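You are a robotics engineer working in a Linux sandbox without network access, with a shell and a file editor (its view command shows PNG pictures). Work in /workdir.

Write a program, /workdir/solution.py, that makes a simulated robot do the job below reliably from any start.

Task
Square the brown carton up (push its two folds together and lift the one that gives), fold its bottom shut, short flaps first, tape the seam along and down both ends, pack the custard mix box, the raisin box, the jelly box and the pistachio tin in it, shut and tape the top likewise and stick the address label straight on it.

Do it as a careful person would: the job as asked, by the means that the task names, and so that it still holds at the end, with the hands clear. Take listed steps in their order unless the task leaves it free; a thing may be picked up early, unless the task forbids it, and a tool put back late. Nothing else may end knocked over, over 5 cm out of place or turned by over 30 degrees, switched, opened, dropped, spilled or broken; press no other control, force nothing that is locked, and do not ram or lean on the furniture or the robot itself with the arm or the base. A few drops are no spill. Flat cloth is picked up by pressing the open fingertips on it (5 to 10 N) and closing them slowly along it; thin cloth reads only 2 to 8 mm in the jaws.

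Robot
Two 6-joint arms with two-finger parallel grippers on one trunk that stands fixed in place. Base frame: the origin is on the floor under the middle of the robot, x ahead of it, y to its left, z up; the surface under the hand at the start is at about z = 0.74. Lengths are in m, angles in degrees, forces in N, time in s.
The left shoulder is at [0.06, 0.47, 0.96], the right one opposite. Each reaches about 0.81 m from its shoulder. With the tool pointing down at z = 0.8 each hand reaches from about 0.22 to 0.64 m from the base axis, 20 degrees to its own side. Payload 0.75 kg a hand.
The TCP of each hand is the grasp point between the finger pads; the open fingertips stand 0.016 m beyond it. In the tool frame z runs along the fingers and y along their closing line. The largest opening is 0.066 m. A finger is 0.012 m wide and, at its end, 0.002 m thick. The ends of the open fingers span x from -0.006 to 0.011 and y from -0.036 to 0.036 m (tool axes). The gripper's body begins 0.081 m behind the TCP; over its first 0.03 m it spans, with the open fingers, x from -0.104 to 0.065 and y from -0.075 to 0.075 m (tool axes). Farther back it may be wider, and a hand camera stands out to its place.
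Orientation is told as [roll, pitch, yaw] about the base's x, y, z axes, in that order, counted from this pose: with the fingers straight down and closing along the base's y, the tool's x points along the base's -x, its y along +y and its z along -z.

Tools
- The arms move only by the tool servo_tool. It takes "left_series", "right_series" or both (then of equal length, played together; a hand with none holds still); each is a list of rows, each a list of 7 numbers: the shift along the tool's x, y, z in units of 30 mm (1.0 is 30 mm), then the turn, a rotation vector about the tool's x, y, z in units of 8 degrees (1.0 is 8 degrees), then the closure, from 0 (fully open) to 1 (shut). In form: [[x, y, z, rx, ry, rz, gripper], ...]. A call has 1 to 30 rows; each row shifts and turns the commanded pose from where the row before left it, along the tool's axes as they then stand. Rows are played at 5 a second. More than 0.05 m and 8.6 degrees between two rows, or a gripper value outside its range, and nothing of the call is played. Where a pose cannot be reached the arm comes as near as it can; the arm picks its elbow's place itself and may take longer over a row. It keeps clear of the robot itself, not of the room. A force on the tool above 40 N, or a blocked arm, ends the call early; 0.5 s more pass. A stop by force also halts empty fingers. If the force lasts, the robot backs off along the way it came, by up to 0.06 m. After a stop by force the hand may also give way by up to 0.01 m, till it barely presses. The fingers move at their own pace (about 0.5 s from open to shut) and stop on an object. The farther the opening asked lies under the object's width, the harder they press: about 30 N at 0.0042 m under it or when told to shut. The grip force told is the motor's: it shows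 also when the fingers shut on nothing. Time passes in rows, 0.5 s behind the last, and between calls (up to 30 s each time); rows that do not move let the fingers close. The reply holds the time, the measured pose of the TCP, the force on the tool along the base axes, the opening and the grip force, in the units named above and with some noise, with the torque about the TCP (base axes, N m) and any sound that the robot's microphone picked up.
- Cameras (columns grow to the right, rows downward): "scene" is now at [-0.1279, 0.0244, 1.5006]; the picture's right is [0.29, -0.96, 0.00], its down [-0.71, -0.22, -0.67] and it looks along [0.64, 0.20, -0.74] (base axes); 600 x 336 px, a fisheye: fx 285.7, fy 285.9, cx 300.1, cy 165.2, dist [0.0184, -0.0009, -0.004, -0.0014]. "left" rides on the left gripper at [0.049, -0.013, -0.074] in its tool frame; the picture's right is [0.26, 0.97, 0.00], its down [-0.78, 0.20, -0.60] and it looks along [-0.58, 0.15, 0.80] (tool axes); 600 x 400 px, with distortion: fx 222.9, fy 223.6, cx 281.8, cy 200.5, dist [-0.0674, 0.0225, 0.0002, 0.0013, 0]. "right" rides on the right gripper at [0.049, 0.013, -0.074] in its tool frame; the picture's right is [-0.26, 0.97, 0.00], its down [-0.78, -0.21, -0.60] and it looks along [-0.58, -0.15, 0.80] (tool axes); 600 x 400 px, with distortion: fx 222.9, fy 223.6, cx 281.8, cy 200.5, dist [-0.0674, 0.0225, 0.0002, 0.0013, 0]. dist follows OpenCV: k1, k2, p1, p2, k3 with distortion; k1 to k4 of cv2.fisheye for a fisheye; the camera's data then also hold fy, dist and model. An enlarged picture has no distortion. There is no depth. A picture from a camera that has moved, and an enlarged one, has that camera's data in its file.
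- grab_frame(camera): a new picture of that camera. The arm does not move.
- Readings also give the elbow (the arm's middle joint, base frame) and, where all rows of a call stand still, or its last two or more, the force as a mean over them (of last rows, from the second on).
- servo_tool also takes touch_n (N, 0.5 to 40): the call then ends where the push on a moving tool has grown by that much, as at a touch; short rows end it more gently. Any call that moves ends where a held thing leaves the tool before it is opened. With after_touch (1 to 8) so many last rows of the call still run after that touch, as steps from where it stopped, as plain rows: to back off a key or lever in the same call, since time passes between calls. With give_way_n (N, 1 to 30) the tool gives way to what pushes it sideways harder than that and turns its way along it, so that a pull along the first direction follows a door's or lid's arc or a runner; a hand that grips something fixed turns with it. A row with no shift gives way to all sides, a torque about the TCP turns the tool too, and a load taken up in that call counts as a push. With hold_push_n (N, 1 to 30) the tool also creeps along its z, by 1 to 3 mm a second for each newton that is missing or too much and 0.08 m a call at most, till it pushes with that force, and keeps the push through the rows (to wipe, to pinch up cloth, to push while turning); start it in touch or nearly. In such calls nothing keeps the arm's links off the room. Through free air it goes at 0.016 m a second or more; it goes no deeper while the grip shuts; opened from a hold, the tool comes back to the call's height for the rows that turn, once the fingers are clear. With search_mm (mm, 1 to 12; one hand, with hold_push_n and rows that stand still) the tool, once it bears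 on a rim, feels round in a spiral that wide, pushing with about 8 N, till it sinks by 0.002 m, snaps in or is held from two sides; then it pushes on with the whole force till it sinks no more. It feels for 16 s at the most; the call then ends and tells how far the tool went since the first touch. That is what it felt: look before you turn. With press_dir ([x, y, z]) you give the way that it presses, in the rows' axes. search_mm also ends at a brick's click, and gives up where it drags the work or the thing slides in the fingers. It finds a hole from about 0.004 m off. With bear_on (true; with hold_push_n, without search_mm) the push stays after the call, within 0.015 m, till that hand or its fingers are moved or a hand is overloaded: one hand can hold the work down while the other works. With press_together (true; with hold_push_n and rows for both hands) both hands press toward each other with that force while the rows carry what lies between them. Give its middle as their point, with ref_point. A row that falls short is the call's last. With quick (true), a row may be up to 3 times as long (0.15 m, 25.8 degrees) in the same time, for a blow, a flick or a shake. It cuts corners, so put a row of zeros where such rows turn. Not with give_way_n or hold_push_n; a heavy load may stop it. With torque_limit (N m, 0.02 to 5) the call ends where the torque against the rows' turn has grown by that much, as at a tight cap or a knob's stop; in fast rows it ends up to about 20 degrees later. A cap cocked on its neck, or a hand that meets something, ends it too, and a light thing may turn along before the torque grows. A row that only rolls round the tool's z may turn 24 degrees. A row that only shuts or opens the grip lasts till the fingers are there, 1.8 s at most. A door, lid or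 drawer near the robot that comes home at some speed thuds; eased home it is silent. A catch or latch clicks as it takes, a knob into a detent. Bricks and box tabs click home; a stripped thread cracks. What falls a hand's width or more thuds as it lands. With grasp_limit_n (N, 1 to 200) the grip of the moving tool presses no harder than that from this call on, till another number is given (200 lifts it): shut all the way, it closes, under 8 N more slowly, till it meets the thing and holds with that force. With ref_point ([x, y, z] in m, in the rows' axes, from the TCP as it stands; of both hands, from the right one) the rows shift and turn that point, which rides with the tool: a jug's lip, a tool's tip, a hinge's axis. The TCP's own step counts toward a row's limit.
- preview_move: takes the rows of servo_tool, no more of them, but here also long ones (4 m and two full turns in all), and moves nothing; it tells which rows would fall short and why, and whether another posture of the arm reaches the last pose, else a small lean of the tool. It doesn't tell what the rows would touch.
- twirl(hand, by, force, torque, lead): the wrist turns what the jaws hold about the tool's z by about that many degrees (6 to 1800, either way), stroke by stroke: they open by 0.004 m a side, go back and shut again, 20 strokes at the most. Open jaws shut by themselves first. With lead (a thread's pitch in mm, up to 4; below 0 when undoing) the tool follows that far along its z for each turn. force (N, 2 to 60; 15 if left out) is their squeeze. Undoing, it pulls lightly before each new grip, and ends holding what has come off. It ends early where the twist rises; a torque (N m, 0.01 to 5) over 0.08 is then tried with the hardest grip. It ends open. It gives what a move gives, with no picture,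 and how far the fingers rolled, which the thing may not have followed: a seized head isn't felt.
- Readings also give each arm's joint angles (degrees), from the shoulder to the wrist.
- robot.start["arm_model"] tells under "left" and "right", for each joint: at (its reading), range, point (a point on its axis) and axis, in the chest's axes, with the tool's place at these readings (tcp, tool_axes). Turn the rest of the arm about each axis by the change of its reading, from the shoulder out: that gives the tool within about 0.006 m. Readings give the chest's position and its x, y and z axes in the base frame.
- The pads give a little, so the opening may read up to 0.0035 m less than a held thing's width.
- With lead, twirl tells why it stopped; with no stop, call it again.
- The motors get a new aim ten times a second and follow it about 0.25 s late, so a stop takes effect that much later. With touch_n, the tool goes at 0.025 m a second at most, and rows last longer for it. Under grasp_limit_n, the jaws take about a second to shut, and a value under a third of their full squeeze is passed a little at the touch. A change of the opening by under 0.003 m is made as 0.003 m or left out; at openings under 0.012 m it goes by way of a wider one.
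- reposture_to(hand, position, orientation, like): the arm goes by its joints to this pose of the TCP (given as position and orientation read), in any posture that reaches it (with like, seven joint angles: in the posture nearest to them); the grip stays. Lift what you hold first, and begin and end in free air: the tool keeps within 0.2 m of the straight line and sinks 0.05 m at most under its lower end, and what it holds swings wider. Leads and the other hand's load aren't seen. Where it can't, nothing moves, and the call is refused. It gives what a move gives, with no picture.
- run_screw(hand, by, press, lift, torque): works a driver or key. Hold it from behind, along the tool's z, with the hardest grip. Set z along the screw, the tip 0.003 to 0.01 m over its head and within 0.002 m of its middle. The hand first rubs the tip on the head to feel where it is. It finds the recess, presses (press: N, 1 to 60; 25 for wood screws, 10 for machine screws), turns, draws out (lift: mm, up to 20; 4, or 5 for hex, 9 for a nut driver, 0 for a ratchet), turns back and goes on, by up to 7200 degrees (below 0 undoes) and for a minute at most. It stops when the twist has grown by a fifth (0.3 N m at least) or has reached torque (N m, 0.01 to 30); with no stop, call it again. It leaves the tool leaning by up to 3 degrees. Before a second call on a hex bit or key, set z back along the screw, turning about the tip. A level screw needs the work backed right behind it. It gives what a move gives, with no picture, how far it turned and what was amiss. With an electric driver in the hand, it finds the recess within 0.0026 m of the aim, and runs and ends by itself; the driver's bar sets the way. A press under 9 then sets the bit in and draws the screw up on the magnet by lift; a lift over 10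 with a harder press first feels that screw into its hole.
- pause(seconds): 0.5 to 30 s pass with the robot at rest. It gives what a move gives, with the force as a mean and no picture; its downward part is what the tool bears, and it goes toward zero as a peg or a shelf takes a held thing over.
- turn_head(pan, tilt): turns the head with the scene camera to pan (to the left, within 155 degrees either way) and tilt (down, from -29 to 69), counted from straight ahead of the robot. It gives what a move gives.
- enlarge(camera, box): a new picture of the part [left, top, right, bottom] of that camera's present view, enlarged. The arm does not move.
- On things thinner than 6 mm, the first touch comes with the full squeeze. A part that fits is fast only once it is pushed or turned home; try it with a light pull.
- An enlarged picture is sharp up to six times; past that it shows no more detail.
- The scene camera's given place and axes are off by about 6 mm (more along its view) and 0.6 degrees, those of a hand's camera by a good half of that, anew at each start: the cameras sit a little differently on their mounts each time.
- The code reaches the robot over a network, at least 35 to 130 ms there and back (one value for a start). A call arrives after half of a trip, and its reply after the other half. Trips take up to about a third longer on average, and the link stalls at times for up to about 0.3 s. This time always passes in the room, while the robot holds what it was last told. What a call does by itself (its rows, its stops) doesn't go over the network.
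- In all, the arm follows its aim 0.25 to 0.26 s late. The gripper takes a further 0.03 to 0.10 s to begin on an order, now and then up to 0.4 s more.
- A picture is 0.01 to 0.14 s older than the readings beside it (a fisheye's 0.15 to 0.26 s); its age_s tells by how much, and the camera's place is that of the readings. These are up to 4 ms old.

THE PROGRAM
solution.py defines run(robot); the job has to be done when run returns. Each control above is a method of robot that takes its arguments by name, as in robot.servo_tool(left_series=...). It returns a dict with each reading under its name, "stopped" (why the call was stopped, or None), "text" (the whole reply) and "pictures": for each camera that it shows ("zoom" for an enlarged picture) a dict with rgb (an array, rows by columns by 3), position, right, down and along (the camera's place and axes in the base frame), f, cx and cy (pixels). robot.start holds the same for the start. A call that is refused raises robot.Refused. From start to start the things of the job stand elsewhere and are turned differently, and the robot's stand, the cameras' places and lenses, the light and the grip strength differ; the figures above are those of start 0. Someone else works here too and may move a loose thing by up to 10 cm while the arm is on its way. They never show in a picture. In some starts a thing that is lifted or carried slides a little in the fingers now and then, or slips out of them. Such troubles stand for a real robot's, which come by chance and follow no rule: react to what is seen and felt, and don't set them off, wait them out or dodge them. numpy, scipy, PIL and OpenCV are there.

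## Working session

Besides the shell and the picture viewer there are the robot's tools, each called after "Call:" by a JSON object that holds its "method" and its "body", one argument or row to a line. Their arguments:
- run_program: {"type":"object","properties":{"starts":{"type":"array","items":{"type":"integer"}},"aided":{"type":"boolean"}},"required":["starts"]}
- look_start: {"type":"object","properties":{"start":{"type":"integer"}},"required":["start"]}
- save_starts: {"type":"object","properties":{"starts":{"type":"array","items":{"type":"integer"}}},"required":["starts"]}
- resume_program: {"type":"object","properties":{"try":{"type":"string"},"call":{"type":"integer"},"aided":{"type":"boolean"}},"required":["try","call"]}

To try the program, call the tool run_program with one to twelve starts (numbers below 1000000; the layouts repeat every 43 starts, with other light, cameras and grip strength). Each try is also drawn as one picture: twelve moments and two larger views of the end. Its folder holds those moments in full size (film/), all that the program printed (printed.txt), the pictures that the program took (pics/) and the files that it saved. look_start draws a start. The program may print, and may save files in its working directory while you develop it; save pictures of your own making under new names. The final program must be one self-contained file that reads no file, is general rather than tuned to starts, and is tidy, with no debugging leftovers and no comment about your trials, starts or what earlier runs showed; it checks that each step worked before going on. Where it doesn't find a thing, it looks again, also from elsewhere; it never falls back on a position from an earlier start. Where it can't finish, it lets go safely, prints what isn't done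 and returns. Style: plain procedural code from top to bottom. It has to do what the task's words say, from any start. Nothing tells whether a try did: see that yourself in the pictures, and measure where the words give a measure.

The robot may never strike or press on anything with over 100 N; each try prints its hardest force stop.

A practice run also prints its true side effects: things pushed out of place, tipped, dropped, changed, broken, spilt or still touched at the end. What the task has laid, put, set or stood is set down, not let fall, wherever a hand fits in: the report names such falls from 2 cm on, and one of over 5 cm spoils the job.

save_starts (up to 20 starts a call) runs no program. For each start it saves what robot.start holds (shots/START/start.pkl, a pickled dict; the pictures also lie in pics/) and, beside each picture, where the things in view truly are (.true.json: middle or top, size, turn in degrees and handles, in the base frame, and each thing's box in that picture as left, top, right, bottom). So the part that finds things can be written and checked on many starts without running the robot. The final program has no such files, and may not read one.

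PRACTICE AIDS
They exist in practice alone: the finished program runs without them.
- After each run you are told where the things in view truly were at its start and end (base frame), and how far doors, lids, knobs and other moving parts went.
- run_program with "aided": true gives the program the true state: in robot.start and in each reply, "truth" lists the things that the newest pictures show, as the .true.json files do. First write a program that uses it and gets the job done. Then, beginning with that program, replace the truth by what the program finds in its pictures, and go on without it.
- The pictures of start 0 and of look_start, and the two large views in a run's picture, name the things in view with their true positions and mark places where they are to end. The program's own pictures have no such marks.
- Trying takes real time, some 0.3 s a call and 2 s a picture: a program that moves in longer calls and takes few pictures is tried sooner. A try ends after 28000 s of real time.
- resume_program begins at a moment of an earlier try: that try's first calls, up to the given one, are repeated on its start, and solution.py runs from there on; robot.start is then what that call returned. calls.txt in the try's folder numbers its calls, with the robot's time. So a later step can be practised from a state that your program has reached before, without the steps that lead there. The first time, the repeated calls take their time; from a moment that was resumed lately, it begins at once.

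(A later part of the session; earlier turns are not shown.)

```bash
cd /workdir && cat s/30_carton.py
```

```text
# ---------------------------------------------------------------- the carton

LENGTH, WIDTH, WALL, FLAP = 0.21, 0.15, 0.106, 0.075


def carton_shape(numbers, rim, lying=False):
    """The numbers are the place, the shear and the inward angles of the left, right, far and near upper flap.

    A lying carton has its rim towards the robot, and its place is under the middle of that rim.
    """
    middle, along = frame_at(numbers)
    ahead = np.cross(along, Z)
    foot, across, up = (middle + ahead * rim + Z * 0.078, Z, -ahead) if lying else (middle, ahead, Z)
    across = across * cos(numbers[3]) + along * sin(numbers[3])
    shape = [np.array([foot + along * u + across * v + up * w
                       for u in (-0.108, 0.108) for v in (-0.0775, 0.0775) for w in (0.002, rim)])]
    for angle, out, half, side, span, length in zip(
            numbers[4:], (along, -along, across, -across), (0.107, 0.107, 0.077, 0.077),
            (across, across, along, along), (0.0715, 0.0715, 0.103, 0.103), (0.073, 0.073, 0.079, 0.079)):
        shape.append(np.array([foot + up * rim + out * half + side * span * s + (up * cos(angle) - out * sin(angle)) * r
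                               for s in (-1, 1) for r in (0, length)]))
    return [('brown', corners) for corners in shape]


def find_carton(place, rim, flaps=(0, 0, 0, 0), lying=False, shear=3):
    """The carton near a place; `flaps` is empty when it is shut."""
    numbers = find('carton', lambda numbers: carton_shape(numbers, rim, lying), vec(*place[:3], 0, *flaps),
                   [0.01, 0.01, 5, shear] + [10] * len(flaps))
    centre, along = frame_at(numbers)
    state['heap'] = (centre, 0.2, 0.16) if lying else (centre, 0.17, rim + FLAP * bool(len(flaps)))
    return {'centre': centre, 'along': along, 'rim': rim, 'place': numbers[:3], 'shear': numbers[3],
            'flaps': numbers[4:], 'shape': carton_shape(numbers, rim, lying)}


def leaning(towards, degrees, x):
    """Tool axes with the fingers down and the hand leaning towards a level direction."""
    return tool_axes(-Z * cos(degrees) - towards * sin(degrees), x)


def find_flat(near):
    """Place of the flat carton, with its heading pointing away from the printed wall."""
    place = find_thing('carton', near)
    picture = close_up(grab('scene'), flat_shape(place))
    middle, along = frame_at(place, TABLE + 0.008)
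    u, v = np.meshgrid(np.arange(0.05, 0.15, 0.001), np.arange(-0.035, 0.035, 0.001))
    walls = [sample(picture['value'], project(picture, middle + side * along * u[..., None] + np.cross(along, Z) * v[..., None]))
             for side in (-1, 1)]
    ink = [np.nanmean(np.abs(np.diff(np.log(wall + 0.02)))) for wall in walls]
    print('ink', np.round(ink, 4))
    place = place + vec(0, 0, 180 * (ink[1] > ink[0]))
    return measure([picture], flat_shape, place, (0.01, 0.01, 5))[0]


def carry_flat(place, goal):
    """Takes the flat carton between the fingertips, by two opposite edges, and slides it towards the goal."""
    turn = wrap(goal[2] - place[2])
    quarters = np.round((90 - np.clip(turn / 2, -40, 40) - place[2]) / 90)
    first, half = wrap(place[2] + 90 * quarters), 0.13 if quarters % 2 else 0.18
    turn = np.clip(first + turn, 42, 138) - first
    shift = np.append(goal[:2] - place[:2], turn)
    aside = np.clip(0.27 - place[0] + half * abs(cos(first)) + 0.03, 0, 0.07)

    def hands(share, out=0.0, up=0.0, force=0.0):
        middle, across = frame_at(vec(*place[:2], first) + shift * share, TABLE + up)
        ahead = np.cross(across, Z)
        poses = {hand: in_reach(hand, middle + ahead * aside + across * SIDE[hand] * (half + 0.002 + out) + Z * height,
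                                tool_axes(-Z, -ahead)) for hand, height in zip(HANDS, (0.003, 0.005))}
        return dict(poses, push={hand: -across * SIDE[hand] * force for hand in HANDS})

    arms['left']['grip'] = arms['right']['grip'] = 1.0
    swing(**hands(0, 0.012, 0.12))
    move(**hands(0, 0.012, 0.025), speed=0.02)
    settle(*HANDS)
    if lies_at([close_up(grab('scene'), flat_shape(place))], flat_shape(place)):
        move(**hands(0, 0.012), speed=0.008, free=False)
        for share in np.linspace(0, 1, 2 + int(abs(turn) / 15)):
            move(**hands(share, force=6), speed=0.008, turn=3, free=False)
            brief(f'carry {share:.1f} {T("back wall")["centre"]} {T("inside")["yaw"]}')
        move(**hands(1, 0.012), speed=0.006, free=False)
    move(shifted('left', Z * 0.14), shifted('right', Z * 0.14), speed=0.02)


def goods_edge():
    return min(shape_of(name, state['places'][name])[0][1][:, 1].min() for name in GOODS)


def fold_travel(place):
    """How far the left fold has to go to the right while the carton rises, to leave the left hand room."""
    middle, along = frame_at(place)
    return np.clip((middle + along * 0.18)[1] - min(-0.04, goods_edge() - 0.175), 0.03, 0.125)


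def room_at(place):
    """The least gap that the flat carton and the hands at its folds would have at that place."""
    middle, along = frame_at(place)
    solids = [corners[::len(corners) // 16 + 1] for name in (*GOODS, 'tape gun') for _, corners in shape_of(name, state['places'][name])]
    points = np.vstack([np.linspace(corners[:, None], corners[None], 5).reshape(-1, 3) for corners in solids]) - middle
    u, v = points @ along, np.abs(points @ np.cross(along, Z))
    gaps = [np.maximum(np.abs(u - centre) - length, v - width).min() for centre, length, width in ((-0.04, 0.29, 0.03), (0.01, 0.2, 0.14))]
    foot = middle + along * (0.18 - fold_travel(place))
    return min(*gaps, 0.712 - np.linalg.norm((foot - shoulder('left'))[:2]))


def lay_ready():
    """Brings the flat carton to where both hands can work on it. Gives its place."""
    goal = max((vec(x, y, angle) for x in np.arange(0.36, 0.42, 0.01) for y in np.arange(-0.26, -0.04, 0.01) for angle in range(81, 104, 4)),
               key=lambda place: min(room_at(place), 0.018) - np.abs(place - (0.395, -0.12, 93)) @ (0.03, 0.01, 0.0002))
    place = state['places']['carton']
    for _ in range(7):
        place = find_flat(place)
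        print('flat', place, room_at(place), 'goal', goal, room_at(goal))
        if (np.abs(wrap(place - goal)) < (0.025, 0.04, 11)).all() and room_at(place) > min(room_at(goal), 0.014) - 0.009:
            return place
        carry_flat(place, goal)
        park(*HANDS)
        place = goal
    raise RuntimeError('the flat carton cannot be brought into place')


def square_up(place):
    """Pushes the two folds together, lifts the right one and bends the tube past square."""
    middle, along = frame_at(place)
    ahead, travel = np.cross(along, Z), fold_travel(place)
    left_fold, right_fold = middle + along * 0.18, middle - along * 0.18

    def left_at(point, tilt=22):
        return in_reach('left', point, leaning(along, tilt, -ahead))

    def right_at(point, tilt=35):
        return point, leaning(-along, tilt, -ahead)

    arms['left']['grip'] = arms['right']['grip'] = 1.0
    swing(left_at(left_fold + along * 0.012 + Z * 0.15), right_at(right_fold - along * 0.012 + Z * 0.15))
    move(left_at(left_fold + along * 0.012 + Z * 0.02), right_at(right_fold - along * 0.012 + Z * 0.02))
    if not lies_at([close_up(grab('scene'), flat_shape(place))], flat_shape(place)):
        raise RuntimeError('the flat carton has moved')
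    low = {'left': left_at(left_fold + along * 0.003 + Z * 0.002), 'right': right_at(right_fold + Z * 0.008)}
    move(left_at(low['left'][0] + along * 0.009), right_at(low['right'][0] - along * 0.012), speed=0.008)
    for force in (3, 15):
        move(**low, speed=0.004, wait=2, push={'left': -along * force, 'right': along * force}, free=False)
    for angle, force, share, left_tilt, right_tilt in (
            (9, 15, 0, 22, 35), (20, 12, 0, 22, 35), (30, 9, 0.15, 22, 40), (45, 6, 0.4, 22, 45),
            (60, 4, 0.65, 30, 50), (75, 3, 0.9, 44, 50), (90, 3, 1, 46, 40), (98, 3, 1, 46, 30)):
        foot = left_fold - along * travel * share
        fold = foot - along * (LENGTH + WIDTH * cos(angle)) + Z * (0.006 + WIDTH * sin(angle))
        move(left_at(foot + along * 0.002 + Z * 0.002, left_tilt), right_at(fold, right_tilt), speed=0.008,
             push={'left': -along * force, 'right': unit(foot - fold) * force}, free=False)
    corner = foot - along * LENGTH + Z * 0.004

    def lean_on(angle, force):
        move(right=right_at(corner + WIDTH * (Z * sin(angle) - along * cos(angle)), 15), speed=0.01,
             push={'right': unit(along * 0.25 - Z) * force}, free=False)

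    lean_on(100, 8)
    move(left=[shifted('left', along * 0.06 + Z * 0.08), left_at(foot + along * 0.2 + Z * 0.25)], speed=0.02)
    for angle in (110, 122, 134):
        lean_on(angle, 5)
    pause(10)
    for angle in (120, 105, 97):
        lean_on(angle, 1)
    move(right=shifted('right', Z * 0.03), speed=0.008)
    move(right=shifted('right', Z * 0.1))


def stand_up(hinge, along, goal, goal_along, depth):
    """Takes the lying tube by its upper near flap and stands it on its far end, `depth` from that hinge."""
    turn = wrap(heading(goal_along) - heading(along))
    ahead = np.cross(along, Z)
    first_edge = vec(*(hinge + ahead * depth)[:2], TABLE)
    last_edge = goal - np.cross(goal_along, Z) * WIDTH / 2

    def grasp(angle, lift, back=0.0):
        side = rot(Z, turn * min(1, angle / 60)) @ along
        tube = rot(side, angle) @ np.column_stack([np.cross(side, Z), side, Z])
        edge = last_edge + (first_edge - last_edge) * cos(angle)
        fingers = rot(side, max(18, angle + 2)) @ np.cross(side, Z)
        return edge + tube @ vec(-depth, 0, WIDTH + 0.005) + Z * lift - fingers * (0.019 + back), tool_axes(fingers, -side)

    arms['right']['grip'] = 0.0
    swing(right=grasp(0, 0.1, 0.095))
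    move(right=grasp(0, 0, 0.095), speed=0.02)
    move(right=grasp(0, 0), speed=0.015)
    jaws(right=1, grasp_limit_n=200)
    brief(f'pinch {read_gap("right")}')
    move(right=[grasp(angle, lift) for angle, lift in (
        (10, 0), (20, 0.005), (30, 0.01), (40, 0.012), (50, 0.012), (60, 0.012), (70, 0.012), (80, 0.01), (90, 0.006))],
        speed=0.015, turn=5)
    move(right=grasp(90, -0.002), speed=0.004, free=False)
    jaws(right=0)
    move(right=shifted('right', Z * 0.09), speed=0.02)


def box_point(box, u, v, z):
    """A point by its place along the seam, across it and over the rim."""
    return box['centre'] + box['along'] * u + np.cross(box['along'], Z) * v + Z * (box['rim'] + z)


def fold_short_flaps(box):
    """Folds both short flaps in at once, and leaves the open right hand on the two of them."""
    along = box['along']
    ahead = np.cross(along, Z)
    aside = rot(Z, 4) @ along

    def left(angle, radius, v=0.0, out=0.0):
        u = LENGTH / 2 + 0.005 * cos(angle) - radius * sin(angle) + out
        return box_point(box, u, v, radius * cos(angle) - 0.002), leaning(aside, 55, -aside)

    def right(angle, v=0.0, out=0.0, radius=0.068):
        u = 0.033 - LENGTH / 2 - 0.003 * cos(angle) + (radius + 0.003) * sin(angle) - out
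        return box_point(box, u, v, radius * cos(angle) - 0.002), tool_axes(-Z, -ahead)

    arms['left']['grip'], arms['right']['grip'] = 1.0, 0.0
    swing(left(0, 0.13, out=0.03), right(0, out=0.025, radius=0.13))
    move(left(0, 0.06, out=0.02), right(0, out=0.02, radius=0.064), speed=0.015)
    settle(*HANDS)
    for left_angle, radius, right_angle, v in ((0, 0.06, 0, 0), (20, 0.06, 20, 0), (45, 0.056, 40, 0), (70, 0.05, 55, 0.015),
                                               (97, 0.045, 70, 0.03), (97, 0.045, 94, 0.03)):
        force = 3.0 * (left_angle > 0)
        move(left(left_angle, radius, -v), right(right_angle, v), speed=0.006, free=False,
             push={'left': (-along * cos(left_angle) - Z * sin(left_angle)) * force * 1.2,
                   'right': (along * cos(right_angle) - Z * sin(right_angle)) * force})
        brief(f'{left_angle} {fl(box)}')
    move(left=[shifted('left', along * 0.01 + Z * 0.03), shifted('left', along * 0.09 + Z * 0.06)], speed=0.015)
    brief(fl(box))


def fold_long_flaps(box):
    """Turns the near flap over the short ones, folds the far one and leaves the open right hand on the seam."""
    along = box['along']
    ahead = np.cross(along, Z)

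    def pinch(angle, back=0.0):
        up = Z * cos(angle) + ahead * sin(angle)
        fingers = -up * cos(75) - along * sin(75)
        return box_point(box, 0.064, -WIDTH / 2 - 0.002, 0) + up * 0.046 - fingers * back, tool_axes(fingers, -up)

    def astride(z):
        return box_point(box, -0.005, 0, z), leaning(-along, 15, along)

    def far(angle, radius, lean, out=0.0):
        tip = box_point(box, -0.005, WIDTH / 2 + 0.004 - radius * sin(angle) + out, radius * cos(angle) + 0.002 * sin(angle))
        return tip - (ahead * cos(lean) - Z * sin(lean)) * 0.033, rot(along, lean) @ astride(0)[1]

    arms['left']['grip'] = 0.0
    far_open, near_open = box['flaps'][2:]
    swing(left=pinch(near_open, 0.08), flipped=['left'])
    move(left=pinch(near_open), speed=0.015)
    jaws(left=1, grasp_limit_n=200)
    brief(f'pinch {read_gap("left")} {fl(box)}')
    move(left=[pinch(angle) for angle in np.linspace(near_open, 56, 7)], turn=4, free=False)
    brief(f'{fl(box)}')
    move(right=[shifted('right', Z * 0.11), far(far_open, 0.1, 0, 0.02), far(far_open, 0.06, 15, 0.02)], speed=0.02)
    brief(fl(box))
    for angle, radius, lean in ((far_open, 0.06, 15), (far_open / 2 + 8, 0.06, 15), (15, 0.062, 15), (30, 0.062, 15), (42, 0.062, 15), (52, 0.057, 8)):
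        force = (-ahead * cos(angle) - Z * sin(angle)) * 6.2 * (angle > far_open)
        move(arms['left']['aim'], far(angle, radius, lean), speed=0.006, free=False,
             push={'left': -force * vec(1, 1, 0) - Z * 6, 'right': force - Z * 2 * (angle > 10)})
        LAST.clear(); brief(f'{angle} {fl(box)}')
    move(arms['left']['aim'], astride(0.034), speed=0.006, free=False, push={'right': -Z * 8 - ahead * 3, 'left': ahead * 2})
    LAST.clear(); brief(fl(box))
    jaws(left=0.65)
    move(left=pinch(52, 0.1), speed=0.015)
    brief(fl(box))
    move(right=astride(0.002), speed=0.006, free=False, push={'right': -Z * 16})
    brief(fl(box))


def take_over_seam(box):
    """The open left hand holds both long flaps down, and the right one lets go."""
    def astride(z, out=0.0):
        return box_point(box, 0.07 + out, 0, z), leaning(box['along'], 42, box['along'])

    arms['left']['grip'] = 0.0
    swing(left=astride(0.06, 0.06))
    move(left=astride(0.02), speed=0.02)
    move(left=astride(0.003), speed=0.006, free=False, push={'left': -Z * 14})
    move(right=shifted('right', Z * 0.01), speed=0.005, free=False)
    move(right=shifted('right', Z * 0.06 - box['along'] * 0.04), speed=0.02)


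def slide(box, goal, goal_along):
    """Slides the standing carton between the open hands, each astride one of two opposite corners."""
    turn = wrap(heading(goal_along) - heading(box['along']))
    height = box['rim'] - 0.035

    def hands(share, out=0.0, up=0.0, force=0.0):
        along = rot(Z, turn * share) @ box['along']
        middle = box['centre'] + (goal - box['centre']) * share + Z * (height + up)
        corner = along * 0.11 + np.cross(along, Z) * 0.077
        way = rot(Z, -45) @ along
        tips = corner + way * (out - 0.033)
        return {'left': (middle + tips + along * up, leaning(way, 55, way)),
                'right': (middle - tips, leaning(-way, 17, -way)),
                'push': {'left': -unit(corner) * force, 'right': unit(corner) * force}}

    arms['left']['grip'] = arms['right']['grip'] = 0.0
    swing(**hands(0, 0.045, 0.07))
    move(**hands(0, 0.045), speed=0.02)
    move(**hands(0, force=3), speed=0.008, free=False)
    for share in (0.25, 0.5, 0.75, 1):
        move(**hands(share, force=3), speed=0.01, turn=3, free=False, wait=int(share))
        brief(fl(box))
    move(**hands(1, 0.045), speed=0.012, free=False)
    move(**hands(1, 0.045, 0.07))


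def tip_over(box):
    """Lays the carton on its far wall: the left hand presses its foot down, the right one leads its near top edge."""
    along = box['along']
    ahead = np.cross(along, Z)
    foot = box['centre'] + ahead * 0.077

    def astride(angle, back=0.0):
        skew = 30 + angle * 0.38
        tips = ahead * (0.033 * cos(skew) - 0.154) + Z * (0.185 - 0.033 * sin(skew)) - along * 0.015
        lean = rot(along, angle - skew)
        return foot + rot(along, angle) @ tips + lean @ Z * (0.002 + back), lean @ leaning(-along, 50, along)

    def press(angle, up=0.0):
        tip = along * 0.025 - ahead * 0.018 + Z * (0.185 + up)
        return foot + rot(along, angle) @ tip, leaning(along, 45, along)

    arms['left']['grip'], arms['right']['grip'] = 0.85, 0.0
    swing(press(0, 0.05), astride(0, 0.07))
    move(press(0, 0.015), astride(0, 0.01), speed=0.01)
    move(left=press(0), speed=0.005, free=False, push={'left': -Z * 6})
    for a in (6, 12, 18, 24):
        move(press(a), astride(a), speed=0.006, free=False, wait=0, push={'left': rot(along, a) @ -Z * (6 - a / 8)})
        brief(f"{a} tilt={T('back wall')['axis']} {T('inside')['top']}")
    move(left=[press(24, 0.03), shifted('left', along * 0.15 + Z * 0.08 - ahead * 0.06)], speed=0.02)
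    for a in range(30,91,10):
        move(right=astride(a), speed=0.01, turn=4, free=False, wait=0); brief(f"{a} tilt={T('back wall')['axis']} {T('inside')['top']}")
    move(right=shifted('right', Z * 0.05 + ahead * 0.01), speed=0.01)
    move(right=shifted('right', Z * 0.04 - ahead * 0.12))


def spread_flaps(box):
    """Bends both long flaps outwards, so that a hand fits between them."""
    along = box['along']
    ahead = np.cross(along, Z)

    def hands(angle, inside=0.0, up=0.0, force=0.0):
        v, z = WIDTH / 2 - 0.004 + 0.06 * sin(angle) - inside, 0.06 * cos(angle) + 0.003 * sin(angle) + up
        return {'left': (box_point(box, 0.066 + up, v, z), leaning(along, 43, along)),
                'right': (box_point(box, 0.06, -v, z), leaning(-along, 20, along)),
                'push': {hand: (ahead * SIDE[hand] * cos(angle) - Z * sin(angle)) * force for hand in HANDS}}

    arms['left']['grip'] = arms['right']['grip'] = 1.0
    swing(**hands(0, 0.02, 0.06))
    move(**hands(0, 0.02), speed=0.015)
    for angle in (0, 20, 40, 58):
        move(**hands(angle, force=3 * (angle > 0)), speed=0.008, free=False)
        brief(f'{angle} {fl(box)}')
    pause(8)
    move(**hands(25, 0.02), speed=0.01, free=False)
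    move(**hands(25, 0.02, 0.08))
    brief(fl(box))
```

```bash
cd /workdir && cat s/40_tape.py s/70_job.py
```

```text
# ---------------------------------------------------------------- taping
# The gun's axes: x from the handle to the roller, z along the roll's axle.

ROLLER, GUN_GRIP = vec(0.1415, -0.0505, 0), vec(-0.04, -0.017, -0.019)
GUN_HAND = leaning(-X, 4, X)
GUN_OUTLINE = np.array([(x, y, z) for x, y in ((0.15, -0.06), (0.08, 0.04), (0.03, 0.062), (-0.153, -0.03))
                        for z in (-0.029, 0.029)])


def held_gun(numbers):
    """The gun's middle and axes in the tool's axes, from how it has turned and slid in the fingers."""
    axes = GUN_HAND.T @ Rotation.from_rotvec(np.radians(numbers[:3])).as_matrix()
    return -axes @ (GUN_GRIP + numbers[3:]), axes


def gun_grip(place):
    middle, axes = vec(place[0], place[1], TABLE + 0.029), rot(Z, place[2])
    tips = middle + axes @ GUN_GRIP
    for skew in (0, 3, -3, 6, -6, 9, -9, 12, -12):
        hand = rot(Z, skew) @ axes @ GUN_HAND
        postures = [solve('right', (tips + Z * up, hand)) for up in (0, 0.1, 0.2)]
        if all(allowed(q) and abs(q[5] - postures[0][5]) < 90 and abs(q[5]) < 167 for q in postures):
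            return tips, hand
    raise RuntimeError('the tape gun lies out of reach')


def take_gun():
    place = state['places']['tape gun']
    arms['right']['grip'] = 0.0
    for _ in range(6):
        tips, axes = gun_grip(place)
        swing(right=(tips + Z * 0.11, axes), wait=3)
        near = sight('right', lying_gun, place, (0.01, 0.01, 5), 0.06, place[2] + np.arange(-30, 31, 6))
        if near is None:
            park('right')
            place = find_thing('tape gun', place)
            continue
        place, before = near, tips
        tips, axes = gun_grip(place)
        if np.linalg.norm(tips - before) > 0.02 or abs(solve('right', (tips, axes))[5] - arms['right']['joints'][5]) > 30:
            continue
        move(right=(tips + Z * 0.05, axes), speed=0.015)
        settle('right')
        if lies_at([grab('right')], lying_gun(place)) and move(right=(tips, axes), speed=0.006, touch_n=8):
            jaws(right=1, grasp_limit_n=200)
            brief(f'gun {read_gap("right")}')
            if 0.016 < read_gap('right') < 0.028:
                state['places']['tape gun'] = place
                move(right=(tips + Z * 0.02, axes), speed=0.005)
                move(right=(tips + Z * 0.2, axes), speed=0.02)
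                hold_gun(vec(0, 45, 0, 0, 0, 0))
                return
            jaws(right=0)
        move(right=shifted('right', Z * 0.08), speed=0.015)
    raise RuntimeError('the tape gun cannot be picked up')


def hold_gun(numbers):
    middle, axes = held_gun(numbers)
    state['gun'] = numbers
    arms['right'].update(point=middle + axes @ ROLLER, load=middle + GUN_OUTLINE @ axes.T)


def measure_gun():
    """Sees how the gun sits in the fingers."""
    tips, hand = read_pose('right')

    def shape_at(numbers):
        middle, axes = held_gun(numbers)
        return gun_shape(tips + hand @ middle, hand @ axes)

    pictures = [close_up(grab('scene'), shape_at(state['gun'])), grab('right')]
    spread = (2, 8, 2, 0.006, 0.001, 0.004)
    numbers, share, count = max((measure(pictures, shape_at, state['gun'] + vec(0, more, 0, 0, 0, 0), spread)
                                 for more in (-10, 0, 10)), key=lambda found: found[2])
    for p in pictures: seen(p, shape_at, numbers, share, count)
    if share < 0.3:
        raise RuntimeError('the tape gun is not seen in the hand')
    hold_gun(numbers)


def gun_at(box, u, z, lean):
    """The hand's pose with the roller over the seam and the handle leaning along it."""
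    down = -Z * cos(lean) - box['along'] * sin(lean)
    axle = np.cross(Z, box['along'])
    axes = np.column_stack([down, np.cross(axle, down), axle]) @ held_gun(state['gun'])[1].T
    return box_point(box, u, 0, z) - axes @ arms['right']['point'], axes


def roller_place(box):
    """Where the roller is: along the seam, across it and over the rim."""
    tips, axes = read_pose('right')
    offset = tips + axes @ arms['right']['point'] - box_point(box, 0, 0, 0)
    return vec(offset @ box['along'], offset @ np.cross(box['along'], Z), offset[2])


def roll(box, u, z, lean, push=np.zeros(3), speed=0.006):
    """Leads the roller there, steering it back to the seam, and gives the sounds that were heard."""
    state['heard'] = ''
    tips, axes = gun_at(box, u, z, lean)
    move(right=(tips + np.cross(box['along'], Z) * state['steer'], axes), speed=speed, free=False, push={'right': push})
    state['steer'] = np.clip(state['steer'] - 0.5 * roller_place(box)[1], -0.01, 0.01)
    gun_note(f'{u} {z} {state["heard"]} {ints(roller_place(box)*1000)} L{ints(read_pose("left")[0]*1000)}')
    return state['heard']


def hold_corner(box):
    """The left hand makes way for the gun and presses on the far left corner instead."""
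    way = rot(Z, -47) @ box['along']

    def corner(z, out=0.0):
        return box_point(box, 0.06, 0.06, z) + way * out, leaning(way, 62, way)

    back_off('left', 0.018)
    arms['left']['grip'] = 0.8
    move(left=[corner(0.03, 0.03), corner(0.015)], speed=0.015)
    move(left=corner(0.004), speed=0.005, free=False, push={'left': -Z * 12})


def back_off(hand, distance):
    """Takes the load off the fingertips and draws them back."""
    move(**{hand: arms[hand]['aim']}, free=False)
    move(**{hand: shifted(hand, unit(Z * 0.5 - arms[hand]['aim'][1][:, 2]) * distance)}, speed=0.006, free=False)


def tape_right_end(box):
    along = box['along']
    move(right=(vec(0.38, -0.47, TABLE + 0.3), arms['right']['aim'][1]))
    swing(right=gun_at(box, -0.21, 0.03, -20), turn=8, wait=3)
    measure_gun()
    gun_note('hang')
    move(right=gun_at(box, -0.14, -0.046, -35), speed=0.02)
    settle('right')
    state['steer'] = 0.0
    roll(box, -0.122, -0.046, -35, along * 3, 0.005)
    for force in (5, 7, 9, 11):
        roll(box, -0.122, -0.046, -35, along * force, 0.005)
        if 'rip' in roll(box, -0.122, -0.025, -35, along * force, 0.005):
            break
    else:
        raise RuntimeError('the tape does not stick to the right end')
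    for u, z, lean, push in ((-0.122, 0, -35, along * force), (-0.118, 0.016, -30, along * 4), (-0.112, 0.028, -22, along),
                             (-0.1, 0.026, -15, 0 * Z), (-0.1, 0.015, -10, -Z * 8),
                             (-0.07, 0.015, -5, along - Z * 8), (-0.03, 0.015, 0, along - Z * 8)):
        roll(box, u, z, lean, push)


def tape_left_end(box):
    along = box['along']
    for u, z, lean, push in ((0.02, 0.015, 20, -Z * 8), (0.06, 0.015, 35, -Z * 8), (0.085, 0.015, 45, -Z * 7),
                             (0.108, 0.012, 52, -Z * 4), (0.124, -0.004, 57, -Z * 2)):
        roll(box, u, z, lean, push)
    for top in (-0.012, -0.018, -0.024, -0.03):
        roll(box, 0.126, top, 59)
        if roller_place(box)[2] < -0.005:
            break
    heard = ''
    for force in (9, 11, 13):
        heard += roll(box, 0.122, top, 59, -along * force, 0.004) + roll(box, 0.122, top - 0.038, 59, -along * force, 0.004)
        if heard.count('rip') > 1:
            break
    else:
        raise RuntimeError('the tape does not stick to the left end')
    if 'snap' not in heard and not any('snap' in roll(box, 0.122, top - 0.03, lean, -along * 5, 0.004) for lean in (46, 38, 28, 18)):
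        raise RuntimeError('the tape is not cut')
    roll(box, 0.145, top - 0.02, 42)
    move(right=[gun_at(box, 0.16, 0.04, 25), gun_at(box, 0.1, 0.1, 0), gun_at(box, -0.2, 0.1, -10)], speed=0.02)


def put_gun_back():
    """Sets the gun's nose on the table and lowers the handle."""
    tips, axes = gun_grip(state['places']['tape gun'])
    forward = unit(axes[:, 0] * vec(1, 1, 0))
    nose = vec(*(tips + forward * 0.19)[:2], TABLE)

    def lowered(angle, up=0.0):
        return nose + rot(np.cross(Z, forward), angle) @ (tips - nose) + Z * up, axes

    swing(right=(vec(0.38, -0.47, TABLE + 0.3), axes), turn=8)
    move(right=lowered(50, 0.03))
    move(right=[lowered(angle) for angle in (50, 40, 30, 20, 10, 0)], speed=0.01, free=False)
    jaws(right=0)
    arms['right'].update(point=np.zeros(3), load=np.zeros((1, 3)))
    move(right=shifted('right', Z * 0.13))
# ---------------------------------------------------------------- the job

BENCH, TIPPING = vec(0.375, -0.21, 122), vec(0.295, -0.17, 94)
BOTTOM_UP, UPRIGHT, SHUT = WALL + FLAP, WALL + 0.004, 0.003


def open_carton():
    place = state['places']['carton'] = lay_ready()
    square_up(place)
    park(*HANDS)
    middle, along = frame_at(place)
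    rim = middle + along * (0.075 - fold_travel(place)) - np.cross(along, Z) * WALL / 2
    state['box'] = find_carton(vec(*rim[:2], heading(along)), BOTTOM_UP, lying=True, shear=10)
    brief('lying ' + fl('bottom'))


def stand_carton(rim):
    box = state['box']
    stand_up(box['centre'] + box['along'] * WIDTH / 2 * sin(box['shear']), box['along'], *frame_at(BENCH), rim)
    park(*HANDS)
    state['box'] = find_carton(BENCH, rim)
    brief('stands ' + fl(state['box']))


def find_shut():
    box = state['box']
    state['box'] = dict(find_carton(box['place'], box['rim'] + SHUT, ()), rim=box['rim'])
    return state['box']


def seal():
    box = state['box']
    fold_short_flaps(box)
    fold_long_flaps(box)
    take_over_seam(box)
    arms['left']['busy'] = True
    park('right')
    box = find_shut()
    take_gun()
    tape_right_end(box)
    hold_corner(box)
    tape_left_end(box)
    put_gun_back()
    back_off('left', 0.05)
    arms['left']['busy'] = False
    park(*HANDS)
    find_shut()
    brief('sealed ' + fl(state['box']))


def turn_over():
    slide(state['box'], *frame_at(TIPPING))
    park(*HANDS)
    state['box']['place'] = TIPPING
    box = find_shut()
    tip_over(box)
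    park(*HANDS)
    rim = box['centre'] + np.cross(box['along'], Z) * 0.105
    state['box'] = find_carton(vec(*rim[:2], box['place'][2]), UPRIGHT, lying=True)
    brief('tipped ' + fl('top'))
    stand_carton(UPRIGHT)


def pack_all():
    spread_flaps(state['box'])
    for name, end, foot in (('custard mix box', -1, 0), ('pistachio tin', 1, 0), ('jelly box', -1, 0.042), ('raisin box', 1, 0.043)):
        park(*HANDS)
        state['box'] = find_carton(state['box']['place'], UPRIGHT, (0, 0, -20, -25))
        pack(name, end, FLOOR + foot)
        print(inbox(name))
    park(*HANDS)
    state['box'] = find_carton(state['box']['place'], UPRIGHT, (0, 0, -20, -25))


def label_carton():
    hand = take_label()
    arms[hand]['busy'] = True
    stick_label(find_shut(), hand)
    print(lab())
```

```bash
cd /workdir && cat s/50_pack.py s/60_label.py; cat dbg.py; cat b.py; cat x/k.py; cat x/a.py; cat ll.sh l.sh m.sh sm.sh; cat rd.py
```

```text
# ---------------------------------------------------------------- packing

HANDOVER = vec(0.29, -0.035, 0, TABLE)
FLOOR = TABLE + 0.008


def roomiest(hand, poses):
    """Of several poses, the one that leaves the joints most room."""
    def room(pose):
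        joints = solve(hand, pose)
        if joints is None:
            return -999
        return min((joints - JOINT_LOW).min(), (JOINT_HIGH - joints).min(), 40) - abs(joints[5]) / 100
    return max(poses, key=room)


def goods_grip(name, numbers, side, lean):
    """The hand over a thing at (x, y, heading, foot), with its camera towards that side."""
    return frame_at(numbers, numbers[3] + GOODS[name][1][2] - 0.016)[0], leaning(-side, lean, side)


def take_goods(hand, name, numbers, lean):
    """Looks, picks the thing up and lifts it a little. Gives its corners in the tool's axes."""
    def shape_at(numbers):
        return goods_shape(name, numbers, numbers[3])

    def grip(numbers):
        along = frame_at(numbers)[1]
        sides = (X, -X, Y, -Y)[:2 if lean else 4] if 'tin' in name else (along, -along)
        return roomiest(hand, [goods_grip(name, numbers, side, lean) for side in sides])

    spread, headings = (0.01, 0.01, 5, 0.005), range(0, 180, 10)
    for _ in range(6):
        place, axes = grip(numbers)
        arms[hand]['grip'] = 0.0
        swing(**{hand: (place + Z * 0.07, axes)}, wait=3)
        near = sight(hand, shape_at, numbers, spread, 0.06, headings)
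        if near is None:
            park(hand)
            numbers = find(name, shape_at, numbers, (0.01, 0.01, 5, 0.0001), headings=headings)
            continue
        numbers, before = near, place
        place, axes = grip(numbers)
        if np.linalg.norm(place - before) > 0.02 or np.linalg.norm(rotvec(axes.T @ arms[hand]['aim'][1])) > 25:
            continue
        move(**{hand: (place + Z * 0.028, axes)}, speed=0.015)
        settle(hand)
        if lies_at([grab(hand)], shape_at(numbers)) and move(**{hand: (place, axes)}, speed=0.006, touch_n=8):
            jaws(**{hand: 1}, grasp_limit_n=10)
            brief(f'take {name} {read_gap(hand)}')
            place, axes = read_pose(hand)
            held = (shape_at(numbers)[0][1] - place) @ axes
            if abs(read_gap(hand) - GOODS[name][1][1]) < 0.006 and move(**{hand: shifted(hand, Z * 0.03)}, speed=0.01):
                arms[hand]['load'] = held
                return
            jaws(**{hand: 0})
        move(**{hand: shifted(hand, Z * 0.07)}, speed=0.015)
    raise RuntimeError(f'the {name} cannot be picked up')


def set_down(hand, pose, height):
    """Lowers what the hand holds from that height till it stands, lets go and rises again."""
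    place, axes = pose
    swing(**{hand: (place + Z * height, axes)})
    settle(hand); grab(hand); brief(f'over {read_gap(hand)}')
    done = move(**{hand: (place + Z * 0.012, axes)}, speed=0.006, touch_n=8)
    brief(f'near {done}')
    move(**{hand: (place - Z * 0.001, axes)}, speed=0.004, free=False)
    brief('down')
    jaws(**{hand: 0})
    arms[hand]['load'] = np.zeros((1, 3))
    move(**{hand: (place + Z * height, axes)}, speed=0.015)


def pack(name, end, foot):
    take_goods('left', name, np.append(state['places'][name], BOARD), 0)
    set_down('left', roomiest('left', [goods_grip(name, HANDOVER, side, 0) for side in (X, -X)]), 0.06)
    swing(left=(vec(0.3, 0.3, 0.95), DOWN))
    take_goods('right', name, HANDOVER, 10)
    box = state['box']
    inside = vec(*box_point(box, 0.046 * end, 0, 0)[:2], 0, foot)
    set_down('right', goods_grip(name, inside, box['along'] * end, 10), 0.22 - (foot - TABLE))
# ---------------------------------------------------------------- the label
# Its place is the middle of its free end, and its heading points to the other end.

FEEDER, LABEL_PINCH = TABLE + 0.075, 0.017


def label_shape(place, height=FEEDER, slopes=(0, 0, 0)):
    """The label as three strips, each with its own slope."""
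    end, along = frame_at(place, height)
    ends = np.cumsum([end] + [(along * cos(slope) - Z * sin(slope)) * 0.038 for slope in slopes], 0)
    return [('white', np.array([point + np.cross(Z, along) * v for point in pair for v in (-0.038, 0.038)]))
            for pair in zip(ends, ends[1:])]


def label_grip(hand, point, along, tilt, slip=np.zeros(3)):
    """The fingertips one over the other, pointing along the label; `slip` is their shift and turn in its plane."""
    frame = rot(np.cross(Z, along), tilt) @ rot(Z, heading(along))
    return point + frame @ vec(*slip[:2], 0), frame @ rot(Z, slip[2]) @ tool_axes(X, Y * SIDE[hand])


def take_label():
    """Pinches the end that juts out of the feeder and peels the label off. Gives the hand that holds it."""
    place = find('label', label_shape, vec(0.53, 0.05, 0), reach=0.35)
    for _ in range(4):
        end, along = frame_at(place, FEEDER)
        hand = 'left' if allowed(solve('left', label_grip('left', end + along * 0.05 + Z * 0.1, along, 0))) else 'right'

        def grip(depth, up=0.0, tilt=22):
            return {hand: label_grip(hand, end + along * depth + Z * up, along, tilt)}

        arms[hand]['grip'] = 0.0
        swing(**grip(-0.05, 0.06))
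        move(**grip(-0.012, 0.004), speed=0.015)
        settle(hand)
        if lies_at([close_up(grab('scene'), label_shape(place))], label_shape(place)):
            move(**grip(0.015), speed=0.008, touch_n=8)
            settle(hand)
            jaws(**{hand: 1}, grasp_limit_n=200)
            move(**{hand: [grip(*stage)[hand] for stage in ((0.016, 0.015, 18), (0.02, 0.03, 10), (0.028, 0.05, 8))]},
                 speed=0.006, free=False)
            move(**grip(-0.12, 0.13, 8), speed=0.015)
            if not lies_at([close_up(grab('scene'), label_shape(place))], label_shape(place)):
                return hand
            jaws(**{hand: 0})
        move(**grip(-0.08, 0.08), speed=0.02)
        park(hand)
        place = find('label', label_shape, place)
    raise RuntimeError('the label cannot be taken from its feeder')


def stick_label(box, hand):
    """Lays the label along the near half of the top; the other hand pins it there and presses it on."""
    other, side = HANDS[hand == 'left'], SIDE[hand]
    along = box['along'] * -side
    middle, slip = box_point(box, 0, -0.032, 0), np.zeros(3)

    def hold(height, tilt, up=0.0):
        point = middle + along * (0.06 - np.sqrt(0.096 ** 2 - height ** 2)) + Z * (height + up)
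        return {hand: label_grip(hand, point, along, tilt, slip)}

    def press(u):
        axes = leaning(along, 22 if other == 'right' else 42, box['along'])
        move(**{other: [shifted(other, Z * 0.012), (middle + along * u + Z * 0.014, axes)]}, speed=0.01, free=False, wait=0)
        move(**{other: (middle + along * u, axes)}, speed=0.005, free=False, push={other: -Z * 8})

    swing(**hold(0.045, 8, 0.06))
    move(**hold(0.045, 8, 0.008), speed=0.012)
    settle(hand)
    tips = read_pose(hand)[0]
    wanted = vec(*(tips - along * LABEL_PINCH)[:2], heading(along), 24, 29)
    found = sight('scene', lambda numbers: label_shape(numbers, tips[2] + 0.003, (8, *numbers[3:])), wanted,
                  (0.004, 0.004, 6, 6, 6), 0.02, wanted[2] + np.arange(-24, 25, 6))
    if found is None:
        raise RuntimeError('the label is not seen in the hand')
    offset = rot(Z, -found[2]) @ (tips - frame_at(found)[0])
    slip = vec(offset[0] - LABEL_PINCH, offset[1], wanted[2] - found[2])
    print('slip', slip)
    for height, tilt in ((0.045, 8), (0.03, 14), (0.018, 25), (0.009, 36)):
        move(**hold(height, tilt), speed=0.005, turn=3)
    arms[other]['grip'] = 0.35
    swing(**{other: (middle + along * 0.03 + Z * 0.06, leaning(along, 22 if other == 'right' else 42, box['along']))})
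    for u in (0.045, 0.022, 0):
        press(u)
    jaws(**{hand: 0.8})
    move(**{hand: shifted(hand, Z * 0.012 - along * 0.03)}, speed=0.004, free=False)
    move(**{hand: shifted(hand, Z * 0.04 - along * 0.04)}, speed=0.015)
    park(hand)
    for u in (-0.022, -0.047):
        press(u)
    back_off(other, 0.015)
    move(**{other: shifted(other, Z * 0.06)})
    park(other)
    wanted = vec(*(middle - along * 0.057)[:2], heading(along))
    found = find('label', lambda place: label_shape(place, middle[2]), wanted, reach=0.04)
    if abs(wrap(found[2] - wanted[2], 180)) > 6:
        raise RuntimeError('the label sits askew')

# ======== debugging layer
import pickle, traceback, copy
np.set_printoptions(precision=4, suppress=True, linewidth=220)
_log=open('log.txt','w'); _dat=open('dat.pkl','wb'); TR={}; CALL=[0]
def print(*a):
    _log.write(' '.join(str(x) for x in a)+'\n'); _log.flush()
class Spy:
    def __init__(s,r): s.r=r; s.start=r.start; s.Refused=r.Refused; s.take(r.start)
    def take(s,r):
        if 'truth' in r: TR.update({t['name']:t for t in r['truth']})
    def __getattr__(s,n):
        def f(**k):
            dump()
            r=getattr(s.r,n)(**k); CALL[0]+=1; s.take(r)
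            short=[(a,b) for a,b in r.items() if 'out of reach' in a]
            if short: print('SHORT',CALL[0],short)
            if r.get('stopped'): print('STOP',CALL[0],r['stopped'][:110])
            std=('heard','right joints','left joints','time_s','left_','right_','chest','head','pictures','text','truth','stopped','taken')
            o={a:b for a,b in r.items() if not a.startswith(std+('stops so far',))}
            if o and n!='enlarge': print('   R',CALL[0],str(o)[:200])
            return r
        return f
def dump():
    if 'reply' in state:
        keep={k:v for k,v in state.items() if k not in('robot','reply') and not k.startswith('pic')}
        pickle.dump((CALL[0],copy.deepcopy(arms),{k:v for k,v in state['reply'].items() if k not in('pictures','text','arm_model')},dict(TR),keep),_dat); _dat.flush()
LAST={}
def ints(v): return ','.join(str(int(round(x))) for x in v)
def brief(tag=''):
    s=f'[{CALL[0]}] {tag}'
    for h in HANDS:
        p,R=read_pose(h); c=arms[h]['aim']
        if np.linalg.norm(LAST.get(h,0)-c[0])>1e-4: s+=f' |{h[0]} '+ints((p-Z*TABLE)*1000)+' e'+ints((p-c[0])*1000)+' F'+ints(read_force(h))
        LAST[h]=c[0]
    print(s)
def T(n=''): return TR['brown carton'+(' '+n if n else '')]
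def has(n): return 'brown carton '+n in TR
def wall():
    for n,t in TR.items():
        if 'wall' in n: return t['now'] if 'back' not in n else round(180-t['now'],1)
def fl(w='bottom'):
    if isinstance(w,dict): w='top' if w['rim']<.15 else 'bottom'
    if not has('inside'): return ''
    return ' '.join(f"{n[0]}={T(n+f' {w} flap')['now']:.0f}" for n in('left','right','front','back') if has(n+f' {w} flap'))+f" w={wall()} c={ints(vec(*T('inside')['top'])*1000)} {T('inside')['yaw']:.0f}"
def truebox():
    t=T('inside'); u=vec(-cos(t['yaw']),-sin(t['yaw']),0); u*=np.sign(u[1]); c=vec(*t['top']); c[2]=TABLE
    return c+u*(-.075*cos(wall())),u,np.cross(u,Z)
def tr(*names):
    for n,t in TR.items():
        if not names or any(x in n for x in names): print('   T',{k:v for k,v in t.items() if k not in('box','shut_open','moves')})
def shot(point,half=70,cam='scene'):
    p=grab(cam); return enlarge(p,point,half/p['f']*np.linalg.norm(point-p['position']))
def restore():
    if 'SAVED' in globals():
        a,k,t=pickle.loads(bytes.fromhex(SAVED)); [arms[h].update(a[h]) for h in a]; state.update(k)
        for n,v in t.items(): TR.setdefault(n,v)
def tbox(rim):
    c,u,_=truebox(); return dict(centre=c,along=u,rim=rim)

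NSEEN=[0]
def seen(p,shape_at,numbers,share,count):
    shape=shape_at(numbers); im=p['rgb'].copy(); f,n=contour(p,shape,4)
    if f:
        for u,v in project(p,contour_points(shape,f)): cv2.circle(im,(int(round(u)),int(round(v))),1,(0,255,255),-1)
    NSEEN[0]+=1; cv2.imwrite(f'seen_{NSEEN[0]:02}.jpg',im[...,::-1]); numbers=np.array(numbers)
    print(f'[{CALL[0]}] seen {NSEEN[0]} {p["camera"]}',ints(numbers[:2]*1000),np.round(numbers[2:],1),f'{share:.2f}',count)

def gun_note(tag):
    if 'red tape gun' not in TR or 'box' not in state: return brief(tag)
    t=TR['red tape gun']; c=vec(*t['centre']); d=unit(c-vec(*t['handles'][0])); P,R=read_pose('right'); hint=R@held_gun(state['gun'])[1][:,2]; best=None
    for a in np.arange(0,360,.5):
        n=rot(d,a)@unit(np.cross(d,X+Y*.1)); gx=rot(n,-10.3)@d
        e=abs(np.degrees(np.arccos(np.clip(n[2],-1,1)))-t['tilt'])+2*(1-n@hint)+abs(wrap(heading(gx)-t['yaw'],180))*.02
        if best is None or e<best[0]: best=(e,np.column_stack([gx,np.cross(n,gx),n]))
    M=best[1]; b,u,a=truebox(); o=c+M@ROLLER-b-Z*state['box']['rim']; e=P-arms['right']['aim'][0]; E=np.array([u,a,Z])
    print(f"[{CALL[0]}] {tag} true={ints(E@o*1000)} dR={ints(rotvec((R@held_gun(state['gun'])[1]).T@M))} c={ints(b[:2]*1000)}")
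#!/usr/bin/env python3
"""b.py EXPERIMENT [RUN CALL]: build solution.py; CALL counts as in the log of that run; prints the resume arguments"""
import sys,glob,pickle,os,re
def rundir(n): return glob.glob(f'/workdir/runs/{int(n):03d}_*')[0]
def load(n):
    f=open(rundir(n)+'/dat.pkl','rb'); o=[]
    while True:
        try: o.append(pickle.load(f))
        except EOFError: return o
def offset(n):
    m=re.search(r'^BASE=(\d+)',open(rundir(n)+'/solution.py').read(),re.M); return int(m.group(1)) if m else 0
def sources(): return ''.join(open(f).read()+'\n\n' for f in sorted(glob.glob('/workdir/s/*.py')))
if __name__=='__main__':
    src=sources()+open('dbg.py').read()
    for f in sys.argv[1].split(','): src+=open('x/'+f+'.py').read()
    if len(sys.argv)>2:
        assert int(sys.argv[3])<=load(sys.argv[2])[-1][0], 'beyond the end'
        d=[x for x in load(sys.argv[2]) if x[0]<=int(sys.argv[3])][-1]; base=offset(sys.argv[2])+int(sys.argv[3])
        src+=f"\nBASE={base}\nSAVED='{pickle.dumps((d[1],d[4],d[3])).hex()}'\n"; pickle.dump(d,open('/tmp/from.pkl','wb'))
        print('resume',os.path.basename(rundir(sys.argv[2])),base)
    elif os.path.exists('/tmp/from.pkl'): os.remove('/tmp/from.pkl')
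    src+=open('tail.py').read(); compile(src,'s','exec'); open('solution.py','w').write(src)
def inject():
    state['mounts']={'left':vec(-0.0022,-0.0037,-0.0051,-0.0357,-0.0687,0.0355),'right':vec(-0.0002,0.0005,-0.0034,-0.2099,0.2664,0.2147),'scene':vec(-0.0031,-0.0026,-0.0063,0.437,-0.0217,-0.1565)}
    state['places']={'custard mix box':vec(0.2897,0.1955,92.7835),'pistachio tin':vec(0.2895,0.3208,0.),'jelly box':vec(0.4,0.3106,-2.937),'raisin box':vec(0.4003,0.1906,92.9732),'tape gun':vec(0.4707,-0.4406,10.0809)}
    for h,o in zip(HANDS,(vec(-0.1082,0.0668,-0.1345,0.0221,0.0115,-3.0437),vec(-0.5223,-0.0793,0.1445,1.407,-0.7688,1.5786))):
        arms[h].update(offset=o,joints=arms[h]['joints']+o); arms[h]['aim']=chain(h,arms[h]['joints'])[0]
    turn_head(-4,52)
def inbox(n):
    t=TR[n]; c,u,a=truebox(); o=vec(*t['centre'])-c; return f"{n[:4]} uvz={ints(vec(o@u,o@a,o[2])*1000)} yaw={wrap(t['yaw']-heading(u),180):.0f} tilt={t.get('tilt')}"
def lab():
    t=TR['address label']; c,u,a=truebox(); o=vec(*t['centre'])-c
    return f"lab uvz={ints(vec(o@u,o@a,o[2])*1000)} yaw={wrap(t['yaw']-heading(u),90):.0f} tilt={t.get('tilt')} z={t['foot_top_z']} c={ints(c[:2]*1000)}"
STAGES=[survey,open_carton,lambda:stand_carton(BOTTOM_UP),seal,turn_over,pack_all,seal,label_carton]
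def stages(a=0,b=9):
    for i,f in list(enumerate(STAGES))[a:b]:
        print(f'== stage {i} at [{CALL[0]}] t={state["reply"]["time_s"]}'); f()
    print(f'== end at [{CALL[0]}]')
def main(): stages()
#!/bin/bash
# ll.sh N PATTERN [width]: filtered logs of the last N runs
for R in $(ls -d runs/* | sort -V | tail -$1); do echo "## $R"; grep -E "$2|STOP|SHORT|Error|Refused" $R/log.txt | cut -c1-${3:-150}; done
#!/bin/bash
R=$(ls -d runs/* | sort -V | tail -1); cat $R/log.txt
#!/bin/bash
# m.sh pattern cols scale [skip] [run]
R=${5:-$(ls -d runs/* | sort -V | tail -1)}
rm -f v/m.png
python3 montage.py v/m.png ${2:-3} ${3:-0.7} $(for p in $1; do ls $R/pics/*$p.png; done | sort | tail -n +$((${4:-0}+1)))
#!/bin/bash
# sm.sh "1 2 3" cols scale [run]: montage of the program's overlays
R=${4:-$(ls -d runs/* | sort -V | tail -1)}
rm -f v/m.png
python3 montage.py v/m.png ${2:-3} ${3:-0.7} $(for n in $1; do ls $R/seen_$(printf %02d $n).jpg; done)
import sys,pickle,glob,numpy as np
from dl import *
def recs(run):
    f=open(glob.glob(f'/workdir/runs/{run}*')[0]+'/dat.pkl','rb'); o={}
    while True:
        try: x=pickle.load(f); o[x[0]]=x
        except EOFError: return o
if __name__=='__main__':
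    R=recs(sys.argv[1])
    for c in range(int(sys.argv[2]),int(sys.argv[3])+1):
        _,A,r,T,K=R[c]; arms.update(A); state['reply']=r; s=f'{c} t={r["time_s"]:.0f}'
        for h in (sys.argv[4:] or HANDS):
            p=read_pose(h)[0]; f=lambda v:','.join(str(int(round(x))) for x in v)
            s+=f' |{h[0]} {f((p-Z*TABLE)*1000)} e{f((p-A[h]["aim"][0])*1000)} F{f(read_force(h))} q{f(told_joints(h))} g{read_gap(h)*1000:.0f}'
        print(s,r.get('heard',''),(r.get('stopped') or '')[:40])
```

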